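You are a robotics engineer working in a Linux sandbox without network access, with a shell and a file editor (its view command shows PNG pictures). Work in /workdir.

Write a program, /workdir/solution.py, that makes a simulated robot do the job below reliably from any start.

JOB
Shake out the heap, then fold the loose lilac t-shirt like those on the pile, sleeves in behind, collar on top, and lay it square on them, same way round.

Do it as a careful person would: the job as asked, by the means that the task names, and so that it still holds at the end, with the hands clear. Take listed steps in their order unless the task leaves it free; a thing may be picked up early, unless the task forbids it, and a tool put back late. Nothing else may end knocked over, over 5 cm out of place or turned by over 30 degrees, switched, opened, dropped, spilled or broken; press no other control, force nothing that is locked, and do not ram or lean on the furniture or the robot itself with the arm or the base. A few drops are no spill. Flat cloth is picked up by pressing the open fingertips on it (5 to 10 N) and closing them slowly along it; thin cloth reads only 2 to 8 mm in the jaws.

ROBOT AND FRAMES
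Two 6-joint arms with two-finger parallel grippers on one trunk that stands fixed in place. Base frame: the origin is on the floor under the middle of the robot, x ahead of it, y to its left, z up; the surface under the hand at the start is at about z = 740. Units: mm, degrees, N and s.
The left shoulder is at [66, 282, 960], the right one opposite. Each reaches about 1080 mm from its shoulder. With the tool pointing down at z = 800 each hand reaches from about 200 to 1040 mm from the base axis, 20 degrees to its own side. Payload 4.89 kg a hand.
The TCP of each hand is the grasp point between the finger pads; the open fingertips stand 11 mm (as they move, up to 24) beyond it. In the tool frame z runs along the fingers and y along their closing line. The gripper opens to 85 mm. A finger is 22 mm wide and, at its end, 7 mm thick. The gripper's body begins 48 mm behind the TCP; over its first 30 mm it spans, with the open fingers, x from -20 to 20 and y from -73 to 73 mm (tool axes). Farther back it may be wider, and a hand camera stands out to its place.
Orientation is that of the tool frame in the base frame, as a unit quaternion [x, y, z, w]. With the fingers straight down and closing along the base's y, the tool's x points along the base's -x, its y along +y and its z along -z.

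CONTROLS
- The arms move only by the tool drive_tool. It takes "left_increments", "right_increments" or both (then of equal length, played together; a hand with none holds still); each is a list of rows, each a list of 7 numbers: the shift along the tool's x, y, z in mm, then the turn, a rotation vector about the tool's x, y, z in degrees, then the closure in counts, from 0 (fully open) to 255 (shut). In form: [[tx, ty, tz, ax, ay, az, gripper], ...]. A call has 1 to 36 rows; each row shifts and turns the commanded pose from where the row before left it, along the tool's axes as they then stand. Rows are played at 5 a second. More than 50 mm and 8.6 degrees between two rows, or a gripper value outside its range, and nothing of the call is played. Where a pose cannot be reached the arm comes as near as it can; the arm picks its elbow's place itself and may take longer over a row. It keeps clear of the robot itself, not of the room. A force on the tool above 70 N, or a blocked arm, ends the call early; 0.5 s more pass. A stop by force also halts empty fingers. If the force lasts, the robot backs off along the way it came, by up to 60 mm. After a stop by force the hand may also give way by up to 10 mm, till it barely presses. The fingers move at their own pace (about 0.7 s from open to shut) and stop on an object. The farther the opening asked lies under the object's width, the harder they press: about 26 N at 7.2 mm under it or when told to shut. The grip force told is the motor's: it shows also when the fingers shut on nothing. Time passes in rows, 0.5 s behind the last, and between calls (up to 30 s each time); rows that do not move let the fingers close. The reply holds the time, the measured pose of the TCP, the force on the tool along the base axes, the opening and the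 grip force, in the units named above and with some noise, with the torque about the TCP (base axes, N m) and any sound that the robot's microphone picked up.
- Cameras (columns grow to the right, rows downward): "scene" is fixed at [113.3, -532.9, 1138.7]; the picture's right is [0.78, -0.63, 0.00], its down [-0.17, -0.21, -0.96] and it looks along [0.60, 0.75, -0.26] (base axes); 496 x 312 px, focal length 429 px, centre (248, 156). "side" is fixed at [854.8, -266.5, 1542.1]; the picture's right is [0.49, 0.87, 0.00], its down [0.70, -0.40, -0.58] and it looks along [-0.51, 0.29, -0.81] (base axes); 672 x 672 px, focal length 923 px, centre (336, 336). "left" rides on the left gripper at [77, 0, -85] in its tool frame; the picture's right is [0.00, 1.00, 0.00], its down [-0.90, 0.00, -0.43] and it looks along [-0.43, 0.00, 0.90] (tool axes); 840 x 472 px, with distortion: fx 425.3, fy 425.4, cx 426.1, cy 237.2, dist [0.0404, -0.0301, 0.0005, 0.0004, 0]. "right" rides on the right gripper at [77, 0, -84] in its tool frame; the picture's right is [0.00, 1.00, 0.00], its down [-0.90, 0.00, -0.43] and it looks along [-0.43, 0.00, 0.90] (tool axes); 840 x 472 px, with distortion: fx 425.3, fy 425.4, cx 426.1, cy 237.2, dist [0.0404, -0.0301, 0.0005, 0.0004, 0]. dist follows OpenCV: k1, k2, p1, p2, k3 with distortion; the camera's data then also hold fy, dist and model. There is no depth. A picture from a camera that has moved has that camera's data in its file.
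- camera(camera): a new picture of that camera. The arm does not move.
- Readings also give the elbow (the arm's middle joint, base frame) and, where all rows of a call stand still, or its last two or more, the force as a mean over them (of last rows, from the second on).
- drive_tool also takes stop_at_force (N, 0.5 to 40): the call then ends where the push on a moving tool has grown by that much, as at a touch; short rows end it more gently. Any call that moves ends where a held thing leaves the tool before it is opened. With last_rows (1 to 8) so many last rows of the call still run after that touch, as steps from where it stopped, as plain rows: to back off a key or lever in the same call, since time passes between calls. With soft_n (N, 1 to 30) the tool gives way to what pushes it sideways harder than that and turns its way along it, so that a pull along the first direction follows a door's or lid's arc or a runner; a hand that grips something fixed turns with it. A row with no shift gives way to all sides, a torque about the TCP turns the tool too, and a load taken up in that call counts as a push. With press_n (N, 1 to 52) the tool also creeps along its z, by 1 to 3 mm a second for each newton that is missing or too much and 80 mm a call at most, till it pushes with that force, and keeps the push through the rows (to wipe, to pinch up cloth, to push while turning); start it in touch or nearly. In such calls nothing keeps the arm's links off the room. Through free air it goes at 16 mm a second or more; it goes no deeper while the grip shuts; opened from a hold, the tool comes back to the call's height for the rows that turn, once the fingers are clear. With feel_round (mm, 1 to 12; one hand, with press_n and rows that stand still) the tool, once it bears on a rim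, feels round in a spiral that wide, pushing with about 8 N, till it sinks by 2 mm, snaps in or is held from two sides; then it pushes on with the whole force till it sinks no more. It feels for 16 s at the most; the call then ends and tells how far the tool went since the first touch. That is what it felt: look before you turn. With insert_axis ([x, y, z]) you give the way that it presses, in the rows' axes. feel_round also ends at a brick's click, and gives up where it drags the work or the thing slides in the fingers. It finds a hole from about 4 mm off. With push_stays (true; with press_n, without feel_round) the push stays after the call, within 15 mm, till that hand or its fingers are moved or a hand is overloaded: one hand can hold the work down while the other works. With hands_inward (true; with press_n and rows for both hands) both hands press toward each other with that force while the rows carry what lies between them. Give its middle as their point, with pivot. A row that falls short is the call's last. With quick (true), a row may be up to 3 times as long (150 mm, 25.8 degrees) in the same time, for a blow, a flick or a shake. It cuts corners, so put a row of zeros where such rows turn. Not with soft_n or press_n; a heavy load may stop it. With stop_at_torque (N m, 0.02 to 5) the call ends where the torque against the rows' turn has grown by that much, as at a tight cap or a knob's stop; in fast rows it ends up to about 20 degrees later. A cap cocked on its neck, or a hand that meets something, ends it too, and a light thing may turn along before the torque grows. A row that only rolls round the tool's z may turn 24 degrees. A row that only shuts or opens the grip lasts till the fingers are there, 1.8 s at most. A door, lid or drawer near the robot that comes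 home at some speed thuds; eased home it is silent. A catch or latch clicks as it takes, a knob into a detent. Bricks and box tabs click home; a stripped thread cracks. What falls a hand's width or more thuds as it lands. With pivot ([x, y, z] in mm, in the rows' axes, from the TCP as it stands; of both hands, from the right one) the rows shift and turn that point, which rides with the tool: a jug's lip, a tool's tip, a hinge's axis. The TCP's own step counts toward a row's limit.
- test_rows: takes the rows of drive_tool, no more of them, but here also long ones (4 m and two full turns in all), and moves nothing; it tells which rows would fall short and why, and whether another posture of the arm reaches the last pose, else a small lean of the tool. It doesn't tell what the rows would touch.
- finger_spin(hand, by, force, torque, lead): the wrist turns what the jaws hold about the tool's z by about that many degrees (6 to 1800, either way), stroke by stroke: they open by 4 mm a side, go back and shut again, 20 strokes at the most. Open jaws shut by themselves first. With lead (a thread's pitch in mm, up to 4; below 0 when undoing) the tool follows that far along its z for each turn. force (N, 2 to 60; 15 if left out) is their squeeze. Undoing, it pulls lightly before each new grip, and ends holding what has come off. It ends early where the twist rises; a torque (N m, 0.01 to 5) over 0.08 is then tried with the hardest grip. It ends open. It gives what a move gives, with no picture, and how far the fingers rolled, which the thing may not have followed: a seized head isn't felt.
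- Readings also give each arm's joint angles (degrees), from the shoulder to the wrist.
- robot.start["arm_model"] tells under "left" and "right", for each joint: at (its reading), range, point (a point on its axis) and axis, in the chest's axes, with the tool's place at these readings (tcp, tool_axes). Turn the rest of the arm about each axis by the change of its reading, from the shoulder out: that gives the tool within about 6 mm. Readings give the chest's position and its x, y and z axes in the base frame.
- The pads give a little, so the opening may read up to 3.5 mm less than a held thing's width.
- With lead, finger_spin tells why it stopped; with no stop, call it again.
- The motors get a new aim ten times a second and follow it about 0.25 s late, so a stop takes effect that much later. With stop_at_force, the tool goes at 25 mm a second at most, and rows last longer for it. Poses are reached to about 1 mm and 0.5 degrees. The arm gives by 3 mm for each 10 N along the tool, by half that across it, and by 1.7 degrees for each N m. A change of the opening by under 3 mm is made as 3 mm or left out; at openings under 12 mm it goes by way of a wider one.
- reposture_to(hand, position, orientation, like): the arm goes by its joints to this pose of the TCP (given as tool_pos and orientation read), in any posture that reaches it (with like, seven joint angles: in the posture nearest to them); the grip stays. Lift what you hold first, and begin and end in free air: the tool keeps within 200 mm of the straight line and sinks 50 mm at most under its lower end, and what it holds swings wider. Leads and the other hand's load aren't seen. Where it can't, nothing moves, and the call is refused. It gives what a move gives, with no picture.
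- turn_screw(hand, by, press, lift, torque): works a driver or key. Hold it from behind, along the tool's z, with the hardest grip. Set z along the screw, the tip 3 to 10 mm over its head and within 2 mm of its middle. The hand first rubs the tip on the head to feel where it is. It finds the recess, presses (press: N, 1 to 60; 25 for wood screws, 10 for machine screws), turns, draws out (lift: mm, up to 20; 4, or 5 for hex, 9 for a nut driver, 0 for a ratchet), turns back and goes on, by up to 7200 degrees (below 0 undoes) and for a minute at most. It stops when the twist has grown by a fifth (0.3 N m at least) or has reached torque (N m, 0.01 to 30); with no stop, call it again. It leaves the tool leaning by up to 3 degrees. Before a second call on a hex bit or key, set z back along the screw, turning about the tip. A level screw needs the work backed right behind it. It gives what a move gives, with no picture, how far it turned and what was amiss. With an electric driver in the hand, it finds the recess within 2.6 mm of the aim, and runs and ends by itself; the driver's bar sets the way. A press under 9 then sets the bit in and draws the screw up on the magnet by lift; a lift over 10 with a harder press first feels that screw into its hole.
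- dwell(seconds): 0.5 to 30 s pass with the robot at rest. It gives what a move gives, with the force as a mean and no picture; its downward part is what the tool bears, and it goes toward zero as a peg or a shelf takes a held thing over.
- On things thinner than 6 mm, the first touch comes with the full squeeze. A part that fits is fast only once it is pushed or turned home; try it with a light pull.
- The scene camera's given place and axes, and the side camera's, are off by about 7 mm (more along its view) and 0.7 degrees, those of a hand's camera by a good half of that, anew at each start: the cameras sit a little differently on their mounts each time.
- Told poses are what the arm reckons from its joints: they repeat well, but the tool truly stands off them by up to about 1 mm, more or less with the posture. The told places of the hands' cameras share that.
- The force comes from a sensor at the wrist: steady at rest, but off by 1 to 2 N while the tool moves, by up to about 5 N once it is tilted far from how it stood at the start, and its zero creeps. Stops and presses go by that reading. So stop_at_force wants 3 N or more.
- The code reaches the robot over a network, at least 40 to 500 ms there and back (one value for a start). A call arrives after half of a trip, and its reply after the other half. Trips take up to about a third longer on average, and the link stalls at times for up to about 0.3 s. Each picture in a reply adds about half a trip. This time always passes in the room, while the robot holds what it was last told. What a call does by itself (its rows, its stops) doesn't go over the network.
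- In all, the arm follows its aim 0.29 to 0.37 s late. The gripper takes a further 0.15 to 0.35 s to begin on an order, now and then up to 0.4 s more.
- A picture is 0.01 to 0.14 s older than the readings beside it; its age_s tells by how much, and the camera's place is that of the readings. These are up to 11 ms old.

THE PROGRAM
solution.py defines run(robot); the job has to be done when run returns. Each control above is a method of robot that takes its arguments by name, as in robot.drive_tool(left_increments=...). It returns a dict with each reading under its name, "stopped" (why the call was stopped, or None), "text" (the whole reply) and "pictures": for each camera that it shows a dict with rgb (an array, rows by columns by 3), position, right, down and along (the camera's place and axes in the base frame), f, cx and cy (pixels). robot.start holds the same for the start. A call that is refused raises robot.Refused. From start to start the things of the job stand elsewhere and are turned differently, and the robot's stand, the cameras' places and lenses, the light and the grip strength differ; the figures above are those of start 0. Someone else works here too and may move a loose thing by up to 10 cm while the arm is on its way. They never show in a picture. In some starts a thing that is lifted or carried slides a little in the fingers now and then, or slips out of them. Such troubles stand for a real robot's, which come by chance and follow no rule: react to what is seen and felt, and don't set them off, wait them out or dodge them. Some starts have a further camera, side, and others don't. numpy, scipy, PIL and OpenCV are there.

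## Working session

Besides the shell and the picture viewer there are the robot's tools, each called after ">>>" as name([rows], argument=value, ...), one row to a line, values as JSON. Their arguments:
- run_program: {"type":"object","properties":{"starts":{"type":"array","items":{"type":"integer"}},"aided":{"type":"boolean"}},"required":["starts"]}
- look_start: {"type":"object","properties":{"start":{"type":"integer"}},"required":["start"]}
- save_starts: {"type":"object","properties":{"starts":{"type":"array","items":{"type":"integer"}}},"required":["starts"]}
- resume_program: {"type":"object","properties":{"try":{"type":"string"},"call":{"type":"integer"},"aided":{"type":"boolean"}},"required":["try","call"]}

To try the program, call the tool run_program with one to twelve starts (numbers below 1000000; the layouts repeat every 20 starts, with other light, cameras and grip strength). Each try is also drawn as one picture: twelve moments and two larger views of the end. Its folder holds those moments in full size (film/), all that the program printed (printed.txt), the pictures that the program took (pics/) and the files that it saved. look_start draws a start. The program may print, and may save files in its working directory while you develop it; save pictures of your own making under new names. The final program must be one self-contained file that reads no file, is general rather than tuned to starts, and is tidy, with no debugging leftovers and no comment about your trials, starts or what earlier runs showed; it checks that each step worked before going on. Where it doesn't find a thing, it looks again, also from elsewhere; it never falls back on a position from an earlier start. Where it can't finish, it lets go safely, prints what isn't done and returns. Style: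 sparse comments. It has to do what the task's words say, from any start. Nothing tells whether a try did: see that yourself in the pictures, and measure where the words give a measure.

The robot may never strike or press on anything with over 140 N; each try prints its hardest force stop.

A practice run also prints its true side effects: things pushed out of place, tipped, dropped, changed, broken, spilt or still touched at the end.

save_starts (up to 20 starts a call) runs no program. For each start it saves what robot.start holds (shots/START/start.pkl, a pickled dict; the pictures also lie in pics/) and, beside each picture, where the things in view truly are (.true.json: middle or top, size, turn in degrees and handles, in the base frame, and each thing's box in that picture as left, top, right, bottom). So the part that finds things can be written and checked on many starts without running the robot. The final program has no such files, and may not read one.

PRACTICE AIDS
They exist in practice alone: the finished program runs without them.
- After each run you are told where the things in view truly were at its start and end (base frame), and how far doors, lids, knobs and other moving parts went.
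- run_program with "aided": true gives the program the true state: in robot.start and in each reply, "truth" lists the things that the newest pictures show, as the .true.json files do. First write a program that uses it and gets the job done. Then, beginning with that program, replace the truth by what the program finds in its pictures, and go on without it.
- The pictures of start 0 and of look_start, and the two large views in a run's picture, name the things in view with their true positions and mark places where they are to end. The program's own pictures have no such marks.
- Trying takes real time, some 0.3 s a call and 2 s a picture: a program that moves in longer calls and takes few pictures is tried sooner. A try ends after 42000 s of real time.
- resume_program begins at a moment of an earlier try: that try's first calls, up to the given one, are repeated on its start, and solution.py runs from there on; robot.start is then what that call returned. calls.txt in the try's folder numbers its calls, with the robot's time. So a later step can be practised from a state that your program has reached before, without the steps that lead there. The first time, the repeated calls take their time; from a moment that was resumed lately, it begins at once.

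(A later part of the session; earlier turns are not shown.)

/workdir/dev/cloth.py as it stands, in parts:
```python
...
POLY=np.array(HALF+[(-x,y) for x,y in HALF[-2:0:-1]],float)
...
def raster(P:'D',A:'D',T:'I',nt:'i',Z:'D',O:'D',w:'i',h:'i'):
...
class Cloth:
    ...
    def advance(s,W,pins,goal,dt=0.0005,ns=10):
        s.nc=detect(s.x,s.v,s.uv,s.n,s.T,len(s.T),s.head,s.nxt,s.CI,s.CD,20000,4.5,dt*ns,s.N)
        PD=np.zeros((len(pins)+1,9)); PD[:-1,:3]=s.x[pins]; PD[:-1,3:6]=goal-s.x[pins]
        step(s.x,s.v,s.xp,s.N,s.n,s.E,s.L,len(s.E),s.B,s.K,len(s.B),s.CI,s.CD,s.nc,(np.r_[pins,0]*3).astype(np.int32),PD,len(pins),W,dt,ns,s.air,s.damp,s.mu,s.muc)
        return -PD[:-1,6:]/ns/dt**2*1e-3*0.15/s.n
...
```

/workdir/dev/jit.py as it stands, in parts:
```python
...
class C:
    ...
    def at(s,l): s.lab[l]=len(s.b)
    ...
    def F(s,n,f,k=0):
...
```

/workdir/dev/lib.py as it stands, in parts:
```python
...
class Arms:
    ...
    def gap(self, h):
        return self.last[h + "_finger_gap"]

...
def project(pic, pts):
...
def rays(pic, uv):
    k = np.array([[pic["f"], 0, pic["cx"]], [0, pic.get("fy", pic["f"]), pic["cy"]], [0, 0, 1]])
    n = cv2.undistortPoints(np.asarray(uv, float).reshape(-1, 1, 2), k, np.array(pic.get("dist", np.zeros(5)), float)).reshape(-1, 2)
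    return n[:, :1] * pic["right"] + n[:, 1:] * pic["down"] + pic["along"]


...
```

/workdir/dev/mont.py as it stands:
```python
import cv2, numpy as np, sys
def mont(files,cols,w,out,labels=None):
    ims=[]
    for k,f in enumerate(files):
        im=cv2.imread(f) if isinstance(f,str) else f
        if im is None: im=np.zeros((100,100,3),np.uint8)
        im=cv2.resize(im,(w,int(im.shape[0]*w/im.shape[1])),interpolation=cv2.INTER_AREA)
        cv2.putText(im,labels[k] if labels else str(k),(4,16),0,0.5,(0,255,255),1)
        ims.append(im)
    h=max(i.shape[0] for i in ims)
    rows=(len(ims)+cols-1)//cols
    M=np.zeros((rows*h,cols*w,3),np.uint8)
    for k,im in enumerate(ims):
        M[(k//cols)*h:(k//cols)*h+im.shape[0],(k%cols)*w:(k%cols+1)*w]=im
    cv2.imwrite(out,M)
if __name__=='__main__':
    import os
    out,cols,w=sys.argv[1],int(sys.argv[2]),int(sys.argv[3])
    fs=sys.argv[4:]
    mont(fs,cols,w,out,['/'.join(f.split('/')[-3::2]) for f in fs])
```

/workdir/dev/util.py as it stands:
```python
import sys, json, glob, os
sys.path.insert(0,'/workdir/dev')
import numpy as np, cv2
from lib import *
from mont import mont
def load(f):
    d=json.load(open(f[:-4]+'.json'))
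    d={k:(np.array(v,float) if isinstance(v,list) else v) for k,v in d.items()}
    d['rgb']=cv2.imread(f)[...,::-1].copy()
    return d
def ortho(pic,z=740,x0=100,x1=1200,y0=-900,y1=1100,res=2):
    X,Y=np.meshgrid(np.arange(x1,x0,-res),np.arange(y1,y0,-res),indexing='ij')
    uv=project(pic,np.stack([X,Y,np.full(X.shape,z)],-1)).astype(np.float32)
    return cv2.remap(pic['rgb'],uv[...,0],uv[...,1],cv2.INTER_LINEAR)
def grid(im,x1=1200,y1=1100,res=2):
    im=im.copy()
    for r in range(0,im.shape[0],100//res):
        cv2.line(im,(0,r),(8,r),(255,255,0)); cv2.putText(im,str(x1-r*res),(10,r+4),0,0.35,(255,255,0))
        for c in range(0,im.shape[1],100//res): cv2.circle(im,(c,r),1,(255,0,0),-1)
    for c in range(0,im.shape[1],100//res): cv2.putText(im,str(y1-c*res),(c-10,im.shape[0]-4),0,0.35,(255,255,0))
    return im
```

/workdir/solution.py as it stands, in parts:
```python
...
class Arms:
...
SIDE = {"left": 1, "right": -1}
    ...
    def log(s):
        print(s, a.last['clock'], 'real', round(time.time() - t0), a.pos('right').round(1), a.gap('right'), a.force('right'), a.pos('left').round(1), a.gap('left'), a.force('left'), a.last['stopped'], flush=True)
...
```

```bash
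cd /workdir; cut -c1-300 runs/006_start0/printed.txt | head -100
```

```text
real start 1798440827.3769639
dict_keys(['stopped', 'text', 'right hand would fall short', 'truth', 'pictures'])
yaw 0 pitch 0 y -520 | right hand would fall short: row 22, 23, 24, 25, 26, 27, 28, 29, 30, 31, 32, 33, 34 (row 22: the arm would meet the robot's body; short by 5.0 mm and 0.0 degrees; no clear posture reaches the last pose from here; it does with the tool turned by [0.0, 15.0, 0.0] degrees about t
yaw 0 pitch 0 y -420 | right hand would fall short: row 20, 21, 22, 23, 24, 25, 26, 27, 28, 29, 30, 31, 32, 33, 34 (row 20: the arm would meet the robot's body; short by 4.0 mm and 0.0 degrees; no clear posture reaches the last pose from here; it does with the tool turned by [-21.0, 21.0, 0.0] degre
yaw 0 pitch 0 y -330 | right hand would fall short: row 22, 23, 24, 25, 26, 27, 28, 29, 30, 31, 32, 33, 34 (row 22: the arm would meet the robot's body; short by 9.0 mm and 0.0 degrees; no clear posture reaches the last pose from here; it does with the tool turned by [-21.0, 21.0, 0.0] degrees about
yaw 0 pitch 0 y -250 | right hand would fall short: row 26, 27, 28, 29, 30, 31, 32, 33, 34 (row 26: the arm would meet the robot's body; short by 5.0 mm and 0.0 degrees; another posture of the arm reaches the last pose)
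yaw 0 pitch 0 y -150 | every row is in reach
yaw 0 pitch 0 y 0 | every row is in reach
yaw 0 pitch -20 y -520 | right hand would fall short: row 31, 32, 33, 34 (row 31: the arm would meet the robot's body; short by 11.0 mm and 0.0 degrees; another posture of the arm reaches the last pose)
yaw 0 pitch -20 y -420 | right hand would fall short: row 29, 30, 31, 32, 33, 34 (row 29: the arm would meet the robot's body; short by 6.0 mm and 0.0 degrees; another posture of the arm reaches the last pose)
yaw 0 pitch -20 y -330 | right hand would fall short: row 31, 32, 33, 34 (row 31: the arm would meet the robot's body; short by 9.0 mm and 0.0 degrees; no clear posture reaches the last pose from here; it does with the tool turned by [-10.0, 11.0, 4.0] degrees about the base axes)
yaw 0 pitch -20 y -250 | every row is in reach
yaw 0 pitch -20 y -150 | every row is in reach
yaw 0 pitch -20 y 0 | every row is in reach
yaw 90 pitch 0 y -520 | right hand would fall short: row 22, 23, 24, 25, 26, 27, 28, 29, 30, 31, 32, 33, 34 (row 22: the arm would meet the robot's body; short by 5.0 mm and 0.0 degrees; no clear posture reaches the last pose from here)
yaw 90 pitch 0 y -420 | right hand would fall short: row 20, 21, 22, 23, 24, 25, 26, 27, 28, 29, 30, 31, 32, 33, 34 (row 20: the arm would meet the robot's body; short by 4.0 mm and 0.0 degrees; no clear posture reaches the last pose from here)
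yaw 90 pitch 0 y -330 | right hand would fall short: row 22, 23, 24, 25, 26, 27, 28, 29, 30, 31, 32, 33, 34 (row 22: the arm would meet the robot's body; short by 9.0 mm and 0.0 degrees; no clear posture reaches the last pose from here)
yaw 90 pitch 0 y -250 | right hand would fall short: row 26, 27, 28, 29, 30, 31, 32, 33, 34 (row 26: the arm would meet the robot's body; short by 5.0 mm and 0.0 degrees; no clear posture reaches the last pose from here)
yaw 90 pitch 0 y -150 | right hand would fall short: row 31, 32, 33, 34 (row 31: the arm would meet the robot's body; short by 10.0 mm and 0.0 degrees; no clear posture reaches the last pose from here)
yaw 90 pitch 0 y 0 | right hand would fall short: row 31, 32, 33, 34 (row 31: the arm would meet the robot's body; short by 10.0 mm and 0.0 degrees; no clear posture reaches the last pose from here)
yaw -90 pitch 0 y -520 | right hand would fall short: row 22, 23, 24, 25, 26, 27, 28, 29, 30, 31, 32, 33, 34 (row 22: the arm would meet the robot's body; short by 5.0 mm and 0.0 degrees; no clear posture reaches the last pose from here)
yaw -90 pitch 0 y -420 | right hand would fall short: row 20, 21, 22, 23, 24, 25, 26, 27, 28, 29, 30, 31, 32, 33, 34 (row 20: the arm would meet the robot's body; short by 4.0 mm and 0.0 degrees; no clear posture reaches the last pose from here)
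yaw -90 pitch 0 y -330 | right hand would fall short: row 22, 23, 24, 25, 26, 27, 28, 29, 30, 31, 32, 33, 34 (row 22: the arm would meet the robot's body; short by 9.0 mm and 0.0 degrees; no clear posture reaches the last pose from here)
yaw -90 pitch 0 y -250 | right hand would fall short: row 26, 27, 28, 29, 30, 31, 32, 33, 34 (row 26: the arm would meet the robot's body; short by 5.0 mm and 0.0 degrees; no clear posture reaches the last pose from here)
yaw -90 pitch 0 y -150 | right hand would fall short: row 31, 32, 33, 34 (row 31: the arm would meet the robot's body; short by 10.0 mm and 0.0 degrees; no clear posture reaches the last pose from here)
yaw -90 pitch 0 y 0 | right hand would fall short: row 31, 32, 33, 34 (row 31: the arm would meet the robot's body; short by 10.0 mm and 0.0 degrees; no clear posture reaches the last pose from here)
yaw -150 pitch 0 y -520 | right hand would fall short: row 22, 23, 24, 25, 26, 27, 28, 29, 30, 31, 32, 33, 34 (row 22: the arm would meet the robot's body; short by 6.0 mm and 0.0 degrees; no clear posture reaches the last pose from here)
yaw -150 pitch 0 y -420 | right hand would fall short: row 20, 21, 22, 23, 24, 25, 26, 27, 28, 29, 30, 31, 32, 33, 34 (row 20: the arm would meet the robot's body; short by 5.0 mm and 0.0 degrees; no clear posture reaches the last pose from here)
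yaw -150 pitch 0 y -330 | right hand would fall short: row 22, 23, 24, 25, 26, 27, 28, 29, 30, 31, 32, 33, 34 (row 22: the arm would meet the robot's body; short by 10.0 mm and 0.0 degrees; no clear posture reaches the last pose from here)
yaw -150 pitch 0 y -250 | right hand would fall short: row 26, 27, 28, 29, 30, 31, 32, 33, 34 (row 26: the arm would meet the robot's body; short by 6.0 mm and 0.0 degrees; no clear posture reaches the last pose from here)
yaw -150 pitch 0 y -150 | right hand would fall short: row 23, 24, 25, 26, 27, 28, 29, 30, 31, 32, 33, 34 (row 23: joint 6 at its end (1 is at the shoulder); short by 10.0 mm and 0.0 degrees; no clear posture reaches the last pose from here)
yaw -150 pitch 0 y 0 | right hand would fall short: row 2, 3, 4, 5, 6, 7, 8, 9, 10, 11, 12, 13, 14, 15, 16, 17, 18, 19, 20, 21, 22, 23, 24, 25, 26, 27, 28, 29, 30, 31, 32, 33, 34 (row 2: joint 6 at its end (1 is at the shoulder); short by 8.0 mm and 4.0 degrees; no clear posture reaches the last pos
yaw 150 pitch 0 y -520 | right hand would fall short: row 2, 3, 4, 5, 6, 7, 8, 9, 10, 11, 12, 13, 14, 15, 16, 17, 18, 19, 20, 21, 22, 23, 24, 25, 26, 27, 28, 29, 30, 31, 32, 33, 34 (row 2: joint 6 at its end (1 is at the shoulder); short by 6.0 mm and 3.0 degrees; no clear posture reaches the last p
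yaw 150 pitch 0 y -420 | right hand would fall short: row 18, 19, 20, 21, 22, 23, 24, 25, 26, 27, 28, 29, 30, 31, 32, 33, 34 (row 18: joint 6 at its end (1 is at the shoulder); short by 11.0 mm and 0.0 degrees; no clear posture reaches the last pose from here)
yaw 150 pitch 0 y -330 | right hand would fall short: row 22, 23, 24, 25, 26, 27, 28, 29, 30, 31, 32, 33, 34 (row 22: the arm would meet the robot's body; short by 9.0 mm and 0.0 degrees; no clear posture reaches the last pose from here)
yaw 150 pitch 0 y -250 | right hand would fall short: row 26, 27, 28, 29, 30, 31, 32, 33, 34 (row 26: the arm would meet the robot's body; short by 5.0 mm and 0.0 degrees; no clear posture reaches the last pose from here)
yaw 150 pitch 0 y -150 | right hand would fall short: row 34 (row 34: the arm would meet the robot's body; short by 13.0 mm and 0.0 degrees; no clear posture reaches the last pose from here)
yaw 150 pitch 0 y 0 | right hand would fall short: row 34 (row 34: the arm would meet the robot's body; short by 13.0 mm and 0.0 degrees; no clear posture reaches the last pose from here)
yaw 0 pitch 20 y -520 | right hand would fall short: row 13, 14, 15, 16, 17, 18, 19, 20, 21, 22, 23, 24, 25, 26, 27, 28, 29, 30, 31, 32, 33, 34 (row 13: the arm would meet the robot's body; short by 9.0 mm and 0.0 degrees; no clear posture reaches the last pose from here; it does with the tool turne
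yaw 0 pitch 20 y -420 | right hand would fall short: row 11, 12, 13, 14, 15, 16, 17, 18, 19, 20, 21, 22, 23, 24, 25, 26, 27, 28, 29, 30, 31, 32, 33, 34 (row 11: the arm would meet the robot's body; short by 5.0 mm and 0.0 degrees; no clear posture reaches the last pose from here)
yaw 0 pitch 20 y -330 | right hand would fall short: row 13, 14, 15, 16, 17, 18, 19, 20, 21, 22, 23, 24, 25, 26, 27, 28, 29, 30, 31, 32, 33, 34 (row 13: the arm would meet the robot's body; short by 9.0 mm and 0.0 degrees; no clear posture reaches the last pose from here)
yaw 0 pitch 20 y -250 | right hand would fall short: row 17, 18, 19, 20, 21, 22, 23, 24, 25, 26, 27, 28, 29, 30, 31, 32, 33, 34 (row 17: the arm would meet the robot's body; short by 6.0 mm and 0.0 degrees; no clear posture reaches the last pose from here; it does with the tool turned by [-10.0, 11.
yaw 0 pitch 20 y -150 | right hand would fall short: row 31, 32, 33, 34 (row 31: the arm would meet the robot's body; short by 5.0 mm and 0.0 degrees; no clear posture reaches the last pose from here; it does with the tool turned by [-10.0, 11.0, -4.0] degrees about the base axes)
yaw 0 pitch 20 y 0 | every row is in reach
real 42.1317822933197
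one row low 11.9 real 50 [ 750.6 -329.3  757.6] 85.2 [0.1 0.8 0.6] [ 450.3  450.4 1199.5] 85.2 [-0.2  0.  -0.4] None
one row call 14.1 real 56 [ 751.5 -329.   763.8] 34.4 [-1.1 -1.5  5.3] [ 450.2  450.4 1199.5] 85.2 [ 0.   0.1 -0.5] stopped in row 2 (right hand): the held thing left the tool; the commanded pose is now the measured one
clock: 15.1
left_tool_pos: [450.3, 450.4, 1199.5]
left_orientation: [0.0, 1.0, 0.0, 0.0]
left_contact_force: [0.7, -0.4, -0.3]
left_torque: [0.06, 0.1, 0.01]
left_finger_gap: 85.2
left_grasp_force: 0.0
left_joint angles: [-24.5, -16.0, 0.0, 95.3, 79.3, 90.0, -24.5]
left_elbow: [-44.1, 365.0, 1368.1]
right_tool_pos: [751.3, -328.4, 802.8]
right_orientation: [0.002, 1.0, 0.001, 0.004]
right_contact_force: [0.3, 0.8, -0.1]
right_torque: [-0.09, 0.04, -0.01]
right_finger_gap: 0.0
right_grasp_force: 19.9
right_joint angles: [-3.6, 40.0, 0.0, 88.0, 128.6, 89.9, -3.4]
right_elbow: [333.1, -430.1, 1286.0]
right joints allow a turn about the tool's z of: [170.0, -170.0]
chest position: [-0.1, -0.2, 960.0]
chest axes: [[1.0, 0.0, 0.0001], [0.0, 1.0, 0.0], [-0.0001, 0.0, 1.0]]
split low 18.3 real 67 [ 749.6 -330.5  756.5] 85.2 [ 0.6  1.  -0.2] [ 450.3  450.4 1199.5] 85.2 [ 0.9 -0.4 -0.7] None
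split call 19.7 real 72 [ 749.6 -330.1  751.3] 85.6 [-2.7  1.2  8.2] [ 450.   450.5 1199.6] 85.2 [ 0.7 -0.4 -0.5] None
split call 21.4 real 76 [ 751.3 -330.8  764.1] 30.0 [-6.3  1.5 24.1] [ 449.8  450.4 1199.7] 85.2 [-0.5 -0.6  0.2] stopped in row 1 (right hand): the held thing left the tool; the commanded pose is now the measured one
three low 25.7 real 86 [ 750.  -329.9  756.8] 85.2 [-0.3  0.8 -0.4] [ 450.3  450.4 1199.5] 85.2 [ 0.3  0.1 -0.5] None
three call 28.5 real 93 [ 751.6 -329.7  764.4] 28.4 [0.  0.5 0.3] [ 450.3  450.4 1199.5] 85.2 [ 0.7 -0.1 -0.4] stopped in row 5 (right hand): the held thing left the tool; the commanded pose is now the measured one
half low 33.2 real 106 [ 749.8 -330.   765.9] 52.0 [0.2 1.1 0.3] [ 450.3  450.5 1199.5] 85.2 [ 0.4  0.6 -0.2] None
half call 36.2 real 114 [ 750.  -330.4  764.4] 0.0 [-2.2  0.8  6.7] [ 450.1  450.5 1199.6] 85.2 [ 0.5  0.3 -0.3] None
half split low 40.2 real 127 [ 750.3 -330.1  766. ] 51.6 [-0.3  1.2  0. ] [ 450.3  450.4 1199.5] 85.2 [ 0.4  0.5 -1. ] None
half split call 41.6 real 131 [ 750.4 -330.   761.1] 52.0 [ 0.2 -0.8  5.9] [ 450.2  450.5 1199.6] 85.2 [ 0.4  0.2 -0.9] None
half split call 43.3 real 136 [ 751.  -329.3  764.5] 25.2 [0.6 1.  2.3] [ 450.2  450.5 1199.5] 85.2 [ 0.4  0.8 -1. ] stopped in row 1 (right hand): the held thing left the tool; the commanded pose is now the measured one
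half split call 45.0 real 143 [ 750.9 -329.5  764.5] 0.0 [-1.4  1.2  6.7] [ 450.1  450.5 1199.6] 85.2 [ 0.6  0.4 -1.2] None
both half low 51.4 real 159 [ 750.3 -330.3  766. ] 52.0 [-0.5  1.5 -0.2] [849.9 198.5 765.1] 52.0 [ 0.   0.5 -0.4] None
both half call 53.6 real 166 [ 749.7 -330.   764.7] 0.0 [-0.1  0.5  0.9] [850.  197.8 763.9] 0.0 [-1.8  0.6  4.2] stopped in row 4 (left hand): the held thing left the tool; the commanded pose is now the measured one
both half 3 low 57.6 real 178 [ 750.5 -330.   765.6] 51.6 [-0.8  1.7  0.6] [849.9 200.  765.7] 52.4 [ 0.3  0.1 -0.1] None
both half 3 call 60.4 real 187 [ 750.3 -330.   764.9] 18.8 [-0.3  1.6  0.8] [850.8 200.1 764.4] 14.8 [ 0.3 -0.5  0.1] stopped in row 5 (right hand): the held thing left the tool; the commanded pose is now the measured one
both moving low 65.1 real 198 [ 751.  -330.3  766. ] 52.0 [0.6 0.7 1. ] [849.9 200.1 765.5] 51.1 [-0.1 -0.2 -0.3] None
both moving call 67.3 real 204 [ 750.5 -329.5  763.8] 35.6 [0.7 0.7 1.5] [850.  199.7 762.9] 36.9 [ 0.5 -0.5  0.9] stopped in row 5 (left hand): the held thing left the tool; the commanded pose is now the measured one
tilt low 71.6 real 214 [ 749.9 -330.4  769.5] 51.6 [-0.7  0.8 -0.4] [850.5 199.9 802.4] 0.0 [-0.2 -0.4 -1. ] None
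tilt call 73.0 real 218 [ 752.6 -330.4  764. ] 51.6 [-0.3  0.7  0.8] [850.4 199.9 802.5] 0.0 [-0.3  0.  -0.5] None
tilt call 75.0 real 224 [ 752.9 -330.7  767. ] 0.0 [0.4 1.1 0.9] [850.4 200.  802.5] 0.0 [-0.1 -0.2 -0.8] stopped in row 1 (right hand): the held thing left the tool; the commanded pose is now the measured one
height 0 low 79.7 real 235 [ 749.8 -329.9  756.8] 84.8 [-0.2  1.   0.2] [850.5 199.9 802.4] 0.0 [0.2 0.  0. ] None
height 0 call 81.7 real 240 [ 750.  -330.   751.5] 85.6 [-2.3  1.1  7.4] [850.3 199.9 802.6] 0.0 [0.2 0.  0. ] None
height 50 low 87.5 real 256 [ 749.6 -330.2  760. ] 68.8 [0.2 1.2 0.2] [850.5 199.9 802.5] 0.0 [ 0.9  0.7 -0.7] None
height 50 call 90.2 real 262 [ 749.6 -330.1  758.4] 64.3 [-2.9  1.6 11.3] [850.2 200.  802.7] 0.0 [ 0.6  0.7 -0.7] None
height 100 low 94.2 real 274 [ 750.6 -329.5  763.8] 51.6 [-0.2  1.9  0.1] [850.4 199.9 802.5] 0.0 [ 0.6 -0.1  0.1] None
height 100 call 96.3 real 280 [ 750.2 -329.4  761.1] 51.6 [-2.   1.2  6.4] [850.3 200.  802.6] 0.0 [ 0.6 -0.1  0. ] None
height 140 low 100.9 real 296 [ 749.4 -330.   767.5] 38.8 [-0.2  1.1  0.5] [850.4 199.9 802.5] 0.0 [0.8 0.4 0.1] None
height 140 call 103.7 real 305 [ 749.6 -329.8  763.1] 38.8 [-3.2  1.2  7.7] [850.3 200.  802.6] 0.0 [0.7 0.3 0.4] None
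height 180 low 108.4 real 321 [ 749.3 -329.6  768.3] 24.8 [-0.3  1.5 -0.5] [850.4 199.9 802.5] 0.0 [0.3 1.2 0.3] None
height 180 call 110.5 real 327 [ 749.3 -329.7  764.5] 24.8 [-3.   0.4  6.5] [850.3 199.9 802.6] 0.0 [0.3 0.9 0.3] None
height 220 low 115.1 real 340 [ 750.3 -330.1  768. ] 12.0 [-0.5  0.8 -0.2] [850.5 199.9 802.4] 0.0 [ 0.3  0.1 -1.3] None
height 220 call 117.2 real 346 [ 750.5 -330.3  764.7] 12.0 [-2.8  1.5  7. ] [850.3 200.  802.6] 0.0 [ 0.4 -0.3 -1.2] None
height 255 low 121.2 real 358 [ 749.8 -330.   768.2] 0.0 [-0.3  1.3  0.4] [850.4 199.9 802.6] 0.0 [-0.2 -0.5 -0.2] None
```

```bash
cd /workdir
cd dev; cat > v2.py <<'E'
from util import *
L=load(sorted(glob.glob('../runs/005_start15/pics/*_left.png'))[-1])
a=ortho(L,743,280,940,-330,720,1)
R=load('../runs/005_start4/pics/069_left.png')
b=ortho(R,743,220,820,-330,720,1)
cv2.imwrite('m.png',np.vstack([a,b])[...,::-1])
print({k:v for k,v in L.items() if k!='rgb'})
import pickle
s=pickle.load(open('../shots/0/start.pkl','rb')); print(s.keys()); print({k:(v if k!='rgb' else v.shape) for k,v in s['pictures']['left'].items()})
E
python3 v2.py
```

```text
{'position': array([ 327.5,  150.1, 1488.5]), 'right': array([ 3.e-04,  1.e+00, -1.e-03]), 'down': array([9.234e-01, 1.000e-04, 3.840e-01]), 'along': array([ 0.384 , -0.001 , -0.9234]), 'f': 425.3, 'cx': 426.1, 'cy': 237.2, 'fy': 425.4, 'dist': array([ 0.0404, -0.0301,  0.0005,  0.0004,  0.    ]), 'model': 'radial', 'age_s': 0.022}
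dict_keys(['stopped', 'text', 'clock', 'left_tool_pos', 'left_orientation', 'left_contact_force', 'left_torque', 'left_finger_gap', 'left_grasp_force', 'left_joint angles', 'left_elbow', 'right_tool_pos', 'right_orientation', 'right_contact_force', 'right_torque', 'right_finger_gap', 'right_grasp_force', 'right_joint angles', 'right_elbow', 'chest position', 'chest axes', 'pictures', 'arm_model'])
{'position': array([ 629.8,  314. , 1072.4]), 'right': array([7.e-04, 1.e+00, 4.e-04]), 'down': array([ 9.023e-01, -8.000e-04,  4.311e-01]), 'along': array([ 4.311e-01,  1.000e-04, -9.023e-01]), 'f': 425.3, 'cx': 426.1, 'cy': 237.2, 'fy': 425.4, 'dist': array([ 0.0404, -0.0301,  0.0005,  0.0004,  0.    ]), 'model': 'radial', 'age_s': 0.079, 'rgb': (472, 840, 3)}
```

View /workdir/dev/m.png

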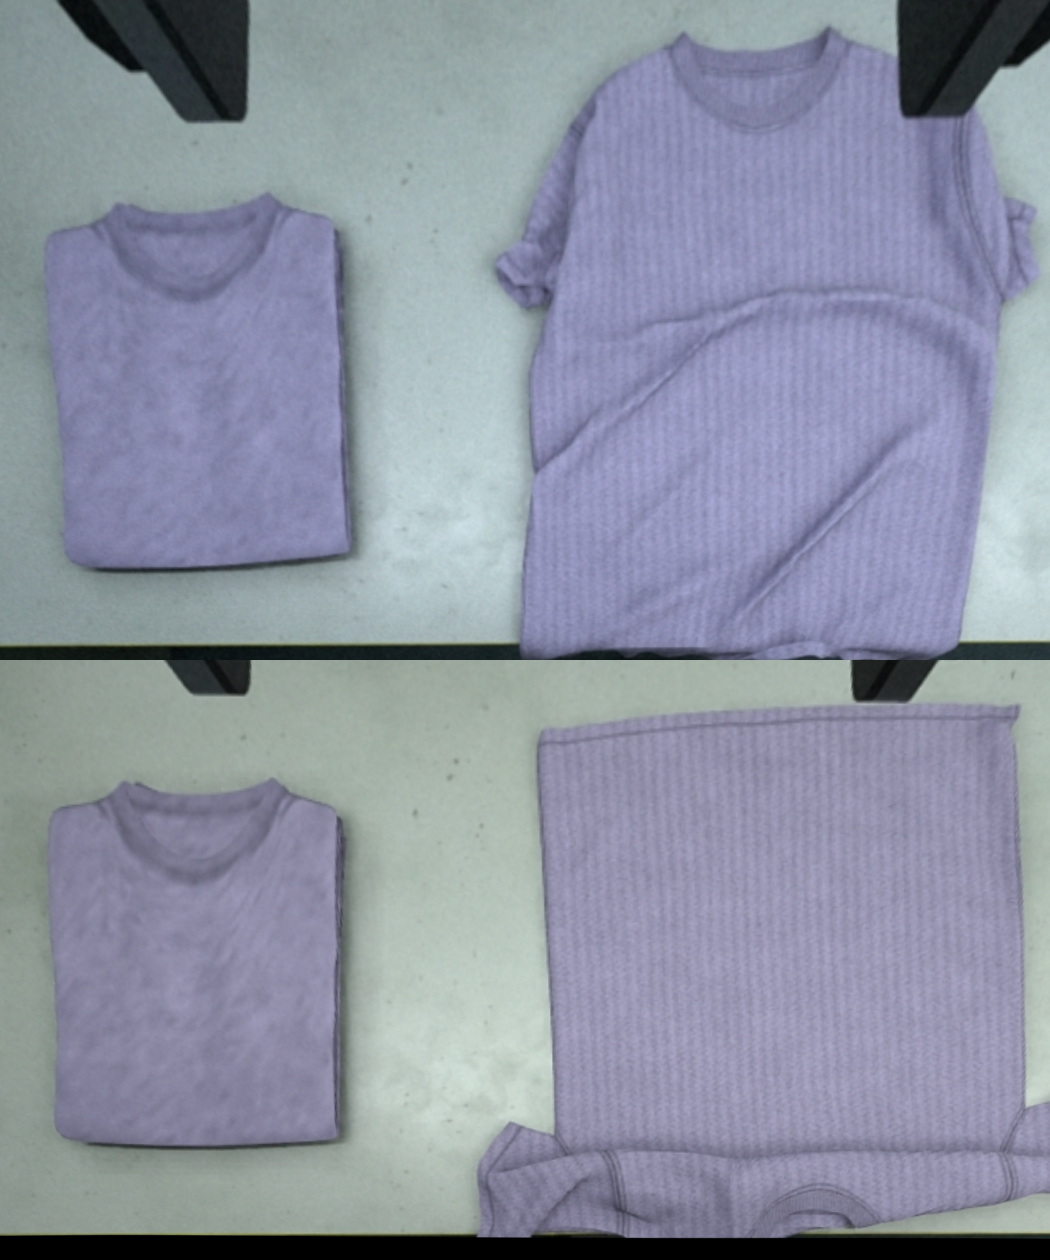

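```bash
cd /workdir/dev; cat > mock.py <<'E'
"""Local stand-in for the robot (development only)."""
import numpy as np, cv2, pickle, json, glob, os, time, copy
from scipy.spatial.transform import Rotation as Rot
from cloth import Cloth, raster, POLY
from lib import project, rays
HANDS=('left','right'); SIDE={'left':1,'right':-1}
NEAR={k:245 for k in range(20)}; NEAR.update({k:295 for k in (2,7,12,15,17,18,19)}); NEAR[16]=395
EDGE={k:(-420 if k in (2,7,12,15,16,18,19) else -470) for k in range(20)}
def ext(gap): return np.interp(gap,[0,25,39,52,64,85],[24.5,24.5,23,21,18.4,11.5])
def arm(h,p,R):
    """joint points and what is wrong"""
    b=np.array([60,420*SIDE[h],960.]); z=R[:,2]; w=p-242*z; d=w-b; r=np.hypot(*d[:2])
    if r<140: return None,'too near'
    a=np.arctan2(d[1],d[0])+SIDE[h]*np.arcsin(127/r); u=np.array([np.cos(a),np.sin(a),0]); n=np.array([-u[1],u[0],0])
    e=np.cross(z,n); s=np.linalg.norm(e)
    if s<0.2: return None,'wrist singular'
    e/=s; w2=w-100*e; w1=w2+SIDE[h]*127*n; x,y=(w1-b)@u,w1[2]-960; D=np.hypot(x,y)
    if D>816: return None,'joint 3 at its end by %.0f'%(D-816)
    if D<120: return None,'joint 3 folded'
    t=np.arctan2(y,x)+np.arccos((425**2+D*D-392**2)/(2*425*D)); el=b+425*(np.cos(t)*u+[0,0,np.sin(t)])
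    q6=np.degrees(np.arctan2(np.cross(-e,R[:,0])@z,-e@R[:,0]))
    P=dict(b=b,el=el,w1=w1,w2=w2,w=w,p=p,cam=p+R@[77,0,-85],n=n,R=R,q=np.array([np.degrees(a),90-np.degrees(t),np.degrees(np.arccos((D*D-425**2-392**2)/(2*425*392))),q6]))
    if abs(q6)>171: return P,'joint 6 at its end'
    if np.hypot(*d[:2])<268 and w[2]<1150: return P,"the arm would meet the robot's body"
    return P,None
def balls(h,P):
    out=[]; off=-SIDE[h]*137*P['n']
    for a,b,r in ((P['b']+off,P['el']+off,55),(P['el'],P['w1'],45),(P['w1'],P['w2'],45),(P['w2'],P['w'],45),(P['w'],P['p']-P['R'][:,2]*85,41),(P['p']-P['R'][:,2]*60+P['R'][:,1]*42,P['p']-P['R'][:,2]*60-P['R'][:,1]*42,21),(P['p']-P['R'][:,2]*30,P['p'],14),(P['cam'],P['cam'],27)):
        for t in np.linspace(0,1,1+int(np.linalg.norm(b-a)/25)): out.append([*(a+(b-a)*t),r])
    return np.array(out)
def pile_of(k):
    for f in glob.glob(f'/workdir/shots/{k}/pics/*.true.json'):
        for t in json.load(open(f))['things']:
            if t['name'].startswith('folded') and t['centre'][2]>760: return np.array(t['centre'][:2]),np.radians(t['yaw']+90)
def heap(c,seed,W):
    f=f'/workdir/dev/heaps/{seed}.npy'
    if os.path.exists(f): return np.load(f)
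    os.makedirs('/workdir/dev/heaps',exist_ok=True)
    r=np.random.RandomState(seed); W=np.array([-900,2000,-2000,5000,5000,1,0.]); c.x=np.ascontiguousarray(c.uv-[0,340,0]+[1000,0,742])
    for k in range(2):
        pins=np.array([r.randint(c.n)]); p=c.x[pins].copy(); top=np.array([[1000,0,1560.]])
        for i in range(300): c.advance(W,pins,p+(top-p)*min(1,i/220))
        ph=r.rand()*6
        for i in range(420): c.advance(W,pins,top+[40*np.sin(i/30+ph)*min(1,i/50),40*np.cos(i/41+ph)*min(1,i/50),-i*1.75])
        for i in range(150): c.advance(W,np.zeros(0,int),np.zeros((0,3)))
    x=c.x-[*c.x[:,:2].mean(0),0]; np.save(f,x); return x
class Refused(Exception): pass
class Robot:
    Refused=Refused
    def __init__(s,seed,out=None,flat=None,slip=0.0,**kw):
        k=seed%20; s.k=k; s.out=out; s.rng=np.random.RandomState(seed); s.slip=slip
        if out: os.makedirs(out,exist_ok=True); [os.remove(f) for f in glob.glob(out+'/*.jpg')]
        st=pickle.load(open(f'/workdir/shots/{k}/start.pkl','rb')); s.st=st
        s.pc,s.pa=pile_of(k); s.near,s.edge=NEAR[k],EDGE[k]
        s.W=np.array([s.near,s.near+748,s.edge,*s.pc,np.cos(s.pa),np.sin(s.pa)],float)
        s.c=c=Cloth(**kw)
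        if flat is None:
            x=heap(c,seed%200,s.W); c.x=np.ascontiguousarray(x+[s.near+270,-20,0])
        else:
            hem,ang,up=flat; a=np.radians(ang); u=np.array([np.cos(a),np.sin(a),0]); v=np.array([u[1],-u[0],0])*(1 if up else -1)
            c.x=np.ascontiguousarray(np.r_[hem,742]+c.uv[:,1:2]*u+c.uv[:,:1]*v); c.x[c.x[:,1]<s.edge+8,2]=763
        c.v[:]=0
        T=c.T.reshape(-1,3)//3; e1,e2=c.uv[T[:,1]]-c.uv[T[:,0]],c.uv[T[:,2]]-c.uv[T[:,0]]; assert (np.cross(e1,e2)[:,2]>0).all()
        s.cmd={h:(np.array(st[h+'_tool_pos'],float),Rot.from_quat(st[h+'_orientation'])) for h in HANDS}
        s.f1={h:np.r_[s.cmd[h][0],s.cmd[h][1].as_matrix().ravel()] for h in HANDS}; s.f2=copy.deepcopy(s.f1); s.f3=copy.deepcopy(s.f1)
        s.gap={h:85. for h in HANDS}; s.want=dict(s.gap); s.pin={h:None for h in HANDS}; s.F={h:np.zeros(3) for h in HANDS}
        s.t=0; s.awake=0; s.calm=0; s.n=0; s.warn=[]; s.said=set()
        s.err={h:(s.rng.randn(3)*2.2,Rot.from_rotvec(s.rng.randn(3)*np.radians(0.22))) for h in HANDS}
        s.cast={h:np.exp(s.rng.randn(3)*0.03) for h in HANDS}; s.ray={}
        s.tex=cv2.imread('/workdir/dev/piletex.png')[...,::-1].astype(np.float32)
        s.run(1.0); s.t=0
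        s.start=s.reply(None); s.start['arm_model']=st['arm_model']; s.start['pictures']={}
    def pose(s,h):
        f=s.f3[h]; U,_,V=np.linalg.svd(f[3:].reshape(3,3)); return f[:3],U@V
    def ground(s,p):
        d=p[:2]-s.pc; a,b=d@[np.cos(s.pa),np.sin(s.pa)],d@[-np.sin(s.pa),np.cos(s.pa)]
        if abs(a)<183 and abs(b)<143: return 779
        if p[0]<160: return 800
        return 0 if p[0]<s.near else 760 if p[1]<s.edge else 740
    def note(s,m):
        key=(s.n,m[:18])
        if key not in s.said: s.said.add(key); s.warn.append(m); print('   !! call',s.n,m)
    def run(s,T,aim=None):
        dt=0.005; c=s.c
        for i in range(int(round(T/dt))):
            pins=[];goal=[];cnt={}
            for h in HANDS:
                a=aim[h][0]+(aim[h][1]-aim[h][0])*(i+1)*dt/T if aim and h in aim else np.r_[s.cmd[h][0],s.cmd[h][1].as_matrix().ravel()] if i==0 or aim is None and 0 else s.hold[h]
                if i==0:
                    s.hold=getattr(s,'hold',{}); s.hold[h]=a
                k=dt/0.06; s.f1[h]+=(a-s.f1[h])*k; s.f2[h]+=(s.f1[h]-s.f2[h])*k; s.f3[h]+=(s.f2[h]-s.f3[h])*k
                g0=s.gap[h]; s.gap[h]=g=g0+np.clip(s.want[h]-g0,-120*dt,120*dt)
                p=s.f3[h][:3]; R=s.f3[h][3:].reshape(3,3)
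                if g<g0 and s.pin[h] is None and g0>8 and s.want[h]<8 and not getattr(s,'tried'+h,0):
                    setattr(s,'tried'+h,1)
                    tip=p+R[:,2]*ext(g0); L=(c.x-tip)@R; ax=R[:,1]; side=np.cross(ax,[0,0,1]); side/=np.linalg.norm(side); L[:,0]=(c.x-tip)@side
                    m=(np.abs(L[:,0])<13)&(np.abs(L[:,1])<g0/2+6)&(c.x[:,2]-tip[2]>-14)&(c.x[:,2]-tip[2]<35)
                    if m.any():
                        L=(c.x[m]-p)@R; L2=L.copy(); L2[:,1]*=3/(g0/2+6); L2[:,2]-=np.maximum(0,min(g0/2,np.abs(L[:,1]).max())-np.abs(L[:,1]))*0.8
                        L2[:,2]+=24.5-ext(g0); s.pin[h]=[np.nonzero(m)[0],L,L2,g0]
                if g>g0: setattr(s,'tried'+h,0)
                if s.pin[h] is not None:
                    if g>g0 and g>10: s.pin[h]=None
                    elif s.slip and p[2]>900 and s.rng.rand()<s.slip*dt: s.pin[h]=None; print('   (slip)',h); s.slipped=h
                    else:
                        idx,L,L2,gs=s.pin[h]; t=1-g/gs; pins.append(idx); goal.append(p+(L+(L2-L)*t)@R.T); cnt[h]=len(idx)
            s.t+=dt
            if pins: s.calm=0
            if s.calm<60:
                s.awake+=dt
                f=c.advance(s.W,np.concatenate(pins) if pins else np.zeros(0,int),np.concatenate(goal) if pins else np.zeros((0,3))); o=0
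                for h in cnt: s.F[h]+=(f[o:o+cnt[h]].sum(0)-s.F[h])*0.05; o+=cnt[h]
                if not pins: s.calm+=1 if np.percentile(np.abs(c.v),99.5)<25 else 0.1
            for h in HANDS:
                if h not in cnt: s.F[h]*=0.9
    def truth(s):
        x=s.c.x[s.c.key].round()
        return [dict(name='lilac t-shirt',own_corners=x[:4].tolist(),neck=x[4].tolist(),lies_open=0,top_z=s.c.x[:,2].max()),dict(name='folded lilac t-shirt',centre=[*s.pc,769],yaw=np.degrees(s.pa)-90)]
    def reply(s,stop,press=None):
        r=dict(stopped=stop,text=stop or '',clock=round(s.t,1),pictures={},truth=s.truth()); r['chest position']=[0,0,960.]
        for h in HANDS:
            p,R=s.pose(h); r[h+'_tool_pos']=p.round(1).tolist(); r[h+'_orientation']=Rot.from_matrix(R).as_quat().round(3).tolist()
            r[h+'_finger_gap']=round(max(s.gap[h],3.2 if s.pin[h] is not None else 0),1)
            r[h+'_contact_force']=(s.F[h]+s.rng.randn(3)*0.35+R[:,2]*[3,0,0]*1+[0,5*SIDE[h]*-1*(1+R[2,2]),0]-(R[:,2]*press if press else 0)).round(1).tolist()
        return r
    def drive_tool(s,left_increments=None,right_increments=None,quick=False,press_n=None,**kw):
        s.n+=1; inc={h:np.array(v,float) for h,v in zip(HANDS,(left_increments,right_increments)) if v is not None}
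        n={len(v) for v in inc.values()}; assert len(n)==1; n=n.pop(); k=3 if quick else 1
        for v in inc.values():
            if not 1<=n<=36 or np.linalg.norm(v[:,:3],axis=1).max()>50*k or np.linalg.norm(v[:,3:6],axis=1).max()>8.6*k or v[:,6].min()<0 or v[:,6].max()>255: s.note('REFUSED rows'); raise Refused('rows too long')
        s.run(0.15); stop=None
        if press_n:
            for h in inc:
                p,r=s.cmd[h]; z=r.as_matrix()[:,2]; tip=p+z*ext(s.gap[h]); g=s.ground(tip)
                nearby=s.c.x[np.linalg.norm(s.c.x[:,:2]-tip[:2],axis=1)<25,2]; nearby=nearby[nearby<tip[2]+40]
                g+=2+(0.3*(nearby.max()-g) if len(nearby) else 0)+11*np.sqrt(max(0,1-z[2]**2))*0.5
                d=min(80,(g-tip[2])/z[2])
                if d>25: s.note('press travels %.0f'%d)
                s.cmd[h]=(p+z*d,r)
            s.run(0.3)
        for i in range(n):
            aim={};T=0.2;P={}
            for h in HANDS:
                p,r=s.cmd[h]
                if h in inc:
                    row=inc[h][i]; q,t=p+r.apply(row[:3]),r*Rot.from_rotvec(row[3:6],degrees=True); P[h],bad=arm(h,q,t.as_matrix())
                    if bad: s.note(f'{h} row {i+1} {bad} at {q.round()}'); stop=f'{h} hand out of reach, approached as far as the arm can: row {i+1} ({bad})'; q,t=p,r; P[h]=None
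                    else:
                        P0=arm(h,p,r.as_matrix())[0]
                        if P0: T=max(T,np.abs(P[h]['q']-P0['q']).max()/150)
                    aim[h]=(np.r_[p,r.as_matrix().ravel()],np.r_[q,t.as_matrix().ravel()]); s.cmd[h]=(q,t); s.want[h]=85*(1-row[6]/255)
                if P.get(h) is None: P[h]=arm(h,s.cmd[h][0],s.cmd[h][1].as_matrix())[0]
            if all(np.abs(v[i,:6]).max()<1e-6 for v in inc.values()): T=max(T,*[abs(s.want[h]-s.gap[h])/120+0.3*(s.want[h]!=s.gap[h]) for h in inc])
            if all(P.values()):
                A,B=balls('left',P['left']),balls('right',P['right'])
                d=(np.linalg.norm(A[:,None,:3]-B[None,:,:3],axis=2)-A[:,3:]-B[:,3]).min()
                if d<15: s.note('arms near each other %.0f'%d)
                for h,b in (('left',A),('right',B)):
                    low=min(q[2]-q[3]-s.ground(q) for q in b[b[:,2]<900]) if (b[:,2]<900).any() else 99
                    if low<3: s.note(f'{h} body hits the table {low:.0f}')
                    if (b[:,0]+b[:,3]).max()>s.near+745: s.note(f'{h} hits the wall')
                    p,r=s.cmd[h]; tip=p+r.apply([0,0,ext(s.want[h])])
                    if tip[2]<s.ground(tip)-4: s.note(f'{h} fingertip under the table {tip.round()}')
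            s.slipped=None; s.run(round(T/0.005)*0.005,aim)
            if s.slipped: stop=f'stopped in row {i+1} ({s.slipped} hand): the held thing left the tool'
            if stop: break
        s.run(0.6); s.snap()
        return s.reply(stop,press_n)
    def dwell(s,seconds): s.n+=1; s.run(seconds); return s.reply(None)
    def snap(s):
        if s.out and s.calm<60:
            pic=dict(position=np.array([-250,-100,1900.]),along=np.array([.66,0,-.75]),right=np.array([0,-1.,0]),down=np.array([-.75,0,-.66]),f=420.,cx=210.,cy=190.)
            im=s.render(pic,420,330,'film')
            for h in HANDS:
                p,R=s.pose(h); uv=project(pic,np.array([p+R[:,2]*20,p-R[:,2]*120])).astype(int); cv2.line(im,tuple(uv[0]),tuple(uv[1]),(0,0,0),3)
            cv2.putText(im,'%d t%.0f'%(s.n,s.t),(3,14),0,0.5,(255,255,0)); cv2.imwrite(f'{s.out}/{s.n:03d}.jpg',im[...,::-1])
    def render(s,pic,w,h,key):
        if key not in s.ray:
            u,v=np.meshgrid(np.arange(w),np.arange(h)); q=dict(pic,right=np.array([1.,0,0]),down=np.array([0,1.,0]),along=np.array([0,0,1.]))
            s.ray[key]=rays(q,np.stack([u,v],-1).reshape(-1,2)).reshape(h,w,3).astype(np.float32)
        D=s.ray[key]@np.array([pic['right'],pic['down'],pic['along']],np.float32); o=pic['position']
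        im=np.zeros((h,w,3),np.float32)+[25,35,38]; Z=np.full((h,w),1e5)
        def plane(ax,val,test,col):
            with np.errstate(all='ignore'): t=(val-o[ax])/D[...,ax]
            P=o+D*t[...,None]; m=(t>0)&(t<Z); m&=test(P); Z[m]=t[m]; im[m]=col(P[m]) if callable(col) else col
        plane(2,740,lambda P:(P[...,0]>s.near)&(P[...,1]>s.edge),[172,184,174])
        plane(2,760,lambda P:(P[...,0]>s.near-50)&(P[...,1]<s.edge),[100,150,105])
        plane(0,s.near+750,lambda P:P[...,2]>0,[62,82,72]); plane(1,915,lambda P:P[...,2]>0,[62,82,72])
        u=np.array([np.cos(s.pa),np.sin(s.pa)]); v=np.array([-u[1],u[0]])
        def tex(P,sh):
            d=P[...,:2]-s.pc-sh; i=np.clip(220-d@u,0,439).astype(int); j=np.clip(180-d@v,0,359).astype(int); return s.tex[i,j]
        for z,sh,k in ((746,[12,0],.5),(756,[14,0],.8),(768,[0,0],.6),(776,[0,0],1)): plane(2,z,lambda P:tex(np.nan_to_num(P),sh)[...,0]>0,lambda P:tex(P,sh)*k)
        c=s.c; T=c.T.reshape(-1,3)//3; N=np.zeros_like(c.x); fn=np.cross(c.x[T[:,1]]-c.x[T[:,0]],c.x[T[:,2]]-c.x[T[:,0]])
        for k in range(3): np.add.at(N,T[:,k],fn)
        N/=np.linalg.norm(N,axis=1,keepdims=True)+1e-9
        P=np.ascontiguousarray(np.c_[project(pic,c.x),(c.x-o)@pic['along']]); A=np.ascontiguousarray(np.c_[c.uv[:,:2],0.68+0.32*np.abs(N[:,2])]); O=np.zeros((h,w,4)); Z0=Z.copy()
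        raster(P,A,c.T,len(T),Z,O,w,h); m=Z<Z0; U,V,sh,q=O[m].T; front=q<0
        dep=np.where(front,100,42); e=np.hypot(U/88,(V-695)/dep); band=(e<1)&(np.hypot(U/66,(V-695)/(dep-24))>1)|(front&(e<1)&(V>660))
        sh=sh*np.where(band,0.92,1+0.015*np.sin(U/14*2*np.pi))*np.where(np.abs(e-1)<0.025,0.9,1)*np.where((np.abs(V-20)<1.5)|((V>425)&(np.abs(np.abs(U)-228+(V-430)*0.11)<2)),0.88,1)
        im[m]=sh[:,None]*[160,152,192]
        Zc=np.minimum(Z,3000).astype(np.float32); ao=np.clip(Zc-cv2.GaussianBlur(Zc,(0,0),3),0,14)/14; im*=(1-0.45*ao)[...,None]
        return np.clip(cv2.GaussianBlur(im,(0,0),0.6),0,255).astype(np.uint8)
    def camera(s,camera):
        h=camera; s.n+=1; s.run(0.25)
        if h not in HANDS: return dict(pictures={h:None},truth=s.truth(),stopped=None)
        p,R=s.pose(h); pic={k:v for k,v in s.st['pictures'][h].items() if k!='rgb'}
        pic.update(position=p+R@[77,0,-85],right=R@[0,1,0],down=R@[-.902,0,-.431],along=R@[-.431,0,.902])
        dp,dr=s.err[h]; E=R@dr.as_matrix()@R.T; true=dict(pic,position=pic['position']+R@dp,**{k:E@pic[k] for k in ('right','down','along')})
        im=s.render(true,840,472,h).astype(np.float32); g=s.gap[h]/2; e=ext(s.gap[h])
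        def box(pts):
            pts=pts[(pts-true['position'])@true['along']>15]; uv=project(true,pts); uv=uv[(np.abs(uv)<3000).all(1)]
            if len(uv)>2: cv2.fillConvexPoly(im,cv2.convexHull(uv.astype(np.int32)),(18,20,19))
        for k in (-1,1):
            box(np.array([p+R@[x,k*y,z] for x in(-11,11) for y in(g,g+7) for z in(e,e-40)])); box(np.array([p+R@[x,k*y,z] for x in(-12,12) for y,z in((g+2,e-38),(g+20,e-38),(40,-70),(60,-70))]))
        o='left' if h=='right' else 'right'; P=arm(o,*s.pose(o))[0]
        for b in (balls(o,P) if P else []):
            d=(b[:3]-true['position'])@true['along']
            if d>b[3] and np.linalg.norm(b[:3]-true['position'])<1.7*d: cv2.circle(im,tuple(project(true,b[None,:3])[0].astype(int)),int(425*b[3]/d),(70,75,75),-1)
        pic['rgb']=np.clip(im*s.cast[h]+s.rng.randn(472,840,1)*2,0,255).astype(np.uint8)
        if s.out: cv2.imwrite(f'{s.out}/c{s.n:03d}_{h}.jpg',pic['rgb'][...,::-1])
        return dict(pictures={h:pic},truth=s.truth(),stopped=None,text='')
    def top(s,f,c=None):
        c=c if c is not None else [s.near+375,80]
        pic=dict(position=np.array([*c,740+5000.]),along=np.array([0,0,-1.]),right=np.array([0,-1.,0]),down=np.array([-1.,0,0]),f=2500.,cx=330.,cy=210.)
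        D=s.render(dict(pic,position=np.array([*c,740+2500.]),f=1250.),660,420,'top')
        if f: cv2.imwrite(f,D[...,::-1])
        return D
E
cat > v3.py <<'E'
from util import *
L=load('../runs/005_start4/pics/069_left.png')
a=ortho(L,776,520-220,520+220,510-180,510+180,1)
c=np.log(cv2.GaussianBlur(a.astype(np.float32),(0,0),1)+4); m=((c[...,2]-c[...,1])>0.08)&(c.mean(-1)>4.6)
m=cv2.morphologyEx(m.astype(np.uint8),cv2.MORPH_OPEN,np.ones((7,7)))
ys,xs=np.nonzero(m); print(ys.min(),ys.max(),xs.min(),xs.max(),np.median(a[m>0],0))
a=(a*(np.array([160,152,192])/np.median(a[m>0],0))).clip(1,255)*m[...,None]
cv2.imwrite('piletex.png',a[...,::-1].astype(np.uint8))
E
python3 v3.py
cat > go.py <<'E'
import sys, importlib.util, time, os
sys.path.insert(0,'/workdir/dev')
import mock, numpy as np
def load(f):
    sp=importlib.util.spec_from_file_location('sol',f); m=importlib.util.module_from_spec(sp); sp.loader.exec_module(m); return m
if __name__=='__main__':
    f=os.path.abspath(sys.argv[1])
    for seed in map(int,sys.argv[2:]):
        out=f'/tmp/mock/{seed}'; t=time.time(); r=mock.Robot(seed,out); os.chdir(out)
        load(f).run(r); r.top('end.png'); print('END',seed,'sim',round(r.t),'awake',round(r.awake),'real',round(time.time()-t),'warnings',len(r.warn))
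E
cp ../runs/005_start4/solution.py /tmp/s5.py; timeout 560 python3 go.py /tmp/s5.py 15 | cut -c1-200
```

```text
57 405 42 321 [135. 133. 160.]
survey t 1.9 real 0 L [ 400.  150. 1400.] 85.0 [-0.  -0.7 -0.4] R [ 400. -400. 1400.] 85.0 [0.3 0.5 0.5] None []
 low t 7.1 real 1 L [ 420.  420. 1300.] 85.0 [-0.7 -0.  -0.1] R [ 491. -155.  767.] 85.0 [-0.2 -0.3  0.5] None []
 pinched t 11.6 real 2 L [ 420.  420. 1300.] 85.0 [ 0.2 -0.1  7.1] R [ 491. -155.  770.] 3.2 [0.4 0.5 6.1] None []
 raised t 12.7 real 4 L [ 420.  420. 1300.] 85.0 [0.1 0.3 0.2] R [ 491. -155.  840.] 3.2 [ 0.1  0.3 -0.8] None []
hung t 16.3 real 9 L [ 420.  380. 1200.] 85.0 [ 1.1 -1.7 -0.5] R [ 560.  -60. 1720.] 3.2 [ 2.5  4.8 -0.9] None []
shaken t 19.6 real 14 L [ 420.  380. 1200.] 85.0 [ 0.7 -1.7 -0.5] R [ 560.  -60. 1720.] 3.2 [ 2.1  5.  -1.8] None []
   truth [[644.0, 47.0, 1292.0], [592.0, -59.0, 1294.0], [574.0, -58.0, 1379.0], [610.0, -163.0, 1429.0]] neck [564.0, -33.0, 1535.0] open 0 top 1724.481171705077
   length 425.4037829384954
line t 25.7 real 22 L [ 580.  130. 1130.] 85.0 [-0.9 -0.1  0.6] R [ 561. -500.  840.] 3.2 [-0.4  0.5 -0.8] None []
   truth [[673.0, -74.0, 742.0], [537.0, -120.0, 742.0], [519.0, -203.0, 742.0], [583.0, -293.0, 742.0]] neck [565.0, -314.0, 759.0] open 0 top 847.6025614621919
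   tip [674.45 -83.95] [0.51936754 0.85455097]
 low t 33.2 real 25 L [ 420.  420. 1200.] 85.0 [-0.5  0.5  0.1] R [ 663. -103.  767.] 85.0 [ 0.7 -0.3 -0.5] None []
   !! call 18 right body hits the table -0
   !! call 18 right fingertip under the table [ 663. -103.  734.]
 pinched t 37.7 real 25 L [ 420.  420. 1200.] 85.0 [ 0.6 -0.2  6.6] R [ 663. -103.  754.] 0.0 [0.2 0.5 7.4] None []
 raised t 38.8 real 25 L [ 420.  420. 1200.] 85.0 [ 0.1 -0.5  0.3] R [ 663. -103.  824.] 0.0 [-0.6 -0.2  0.2] None []
END 15 sim 39 awake 18 real 37 warnings 2/workdir/dev/mock.py:185: RuntimeWarning: invalid value encountered in multiply
  P=o+D*t[...,None]; m=(t>0)&(t<Z); m&=test(P); Z[m]=t[m]; im[m]=col(P[m]) if callable(col) else col
```

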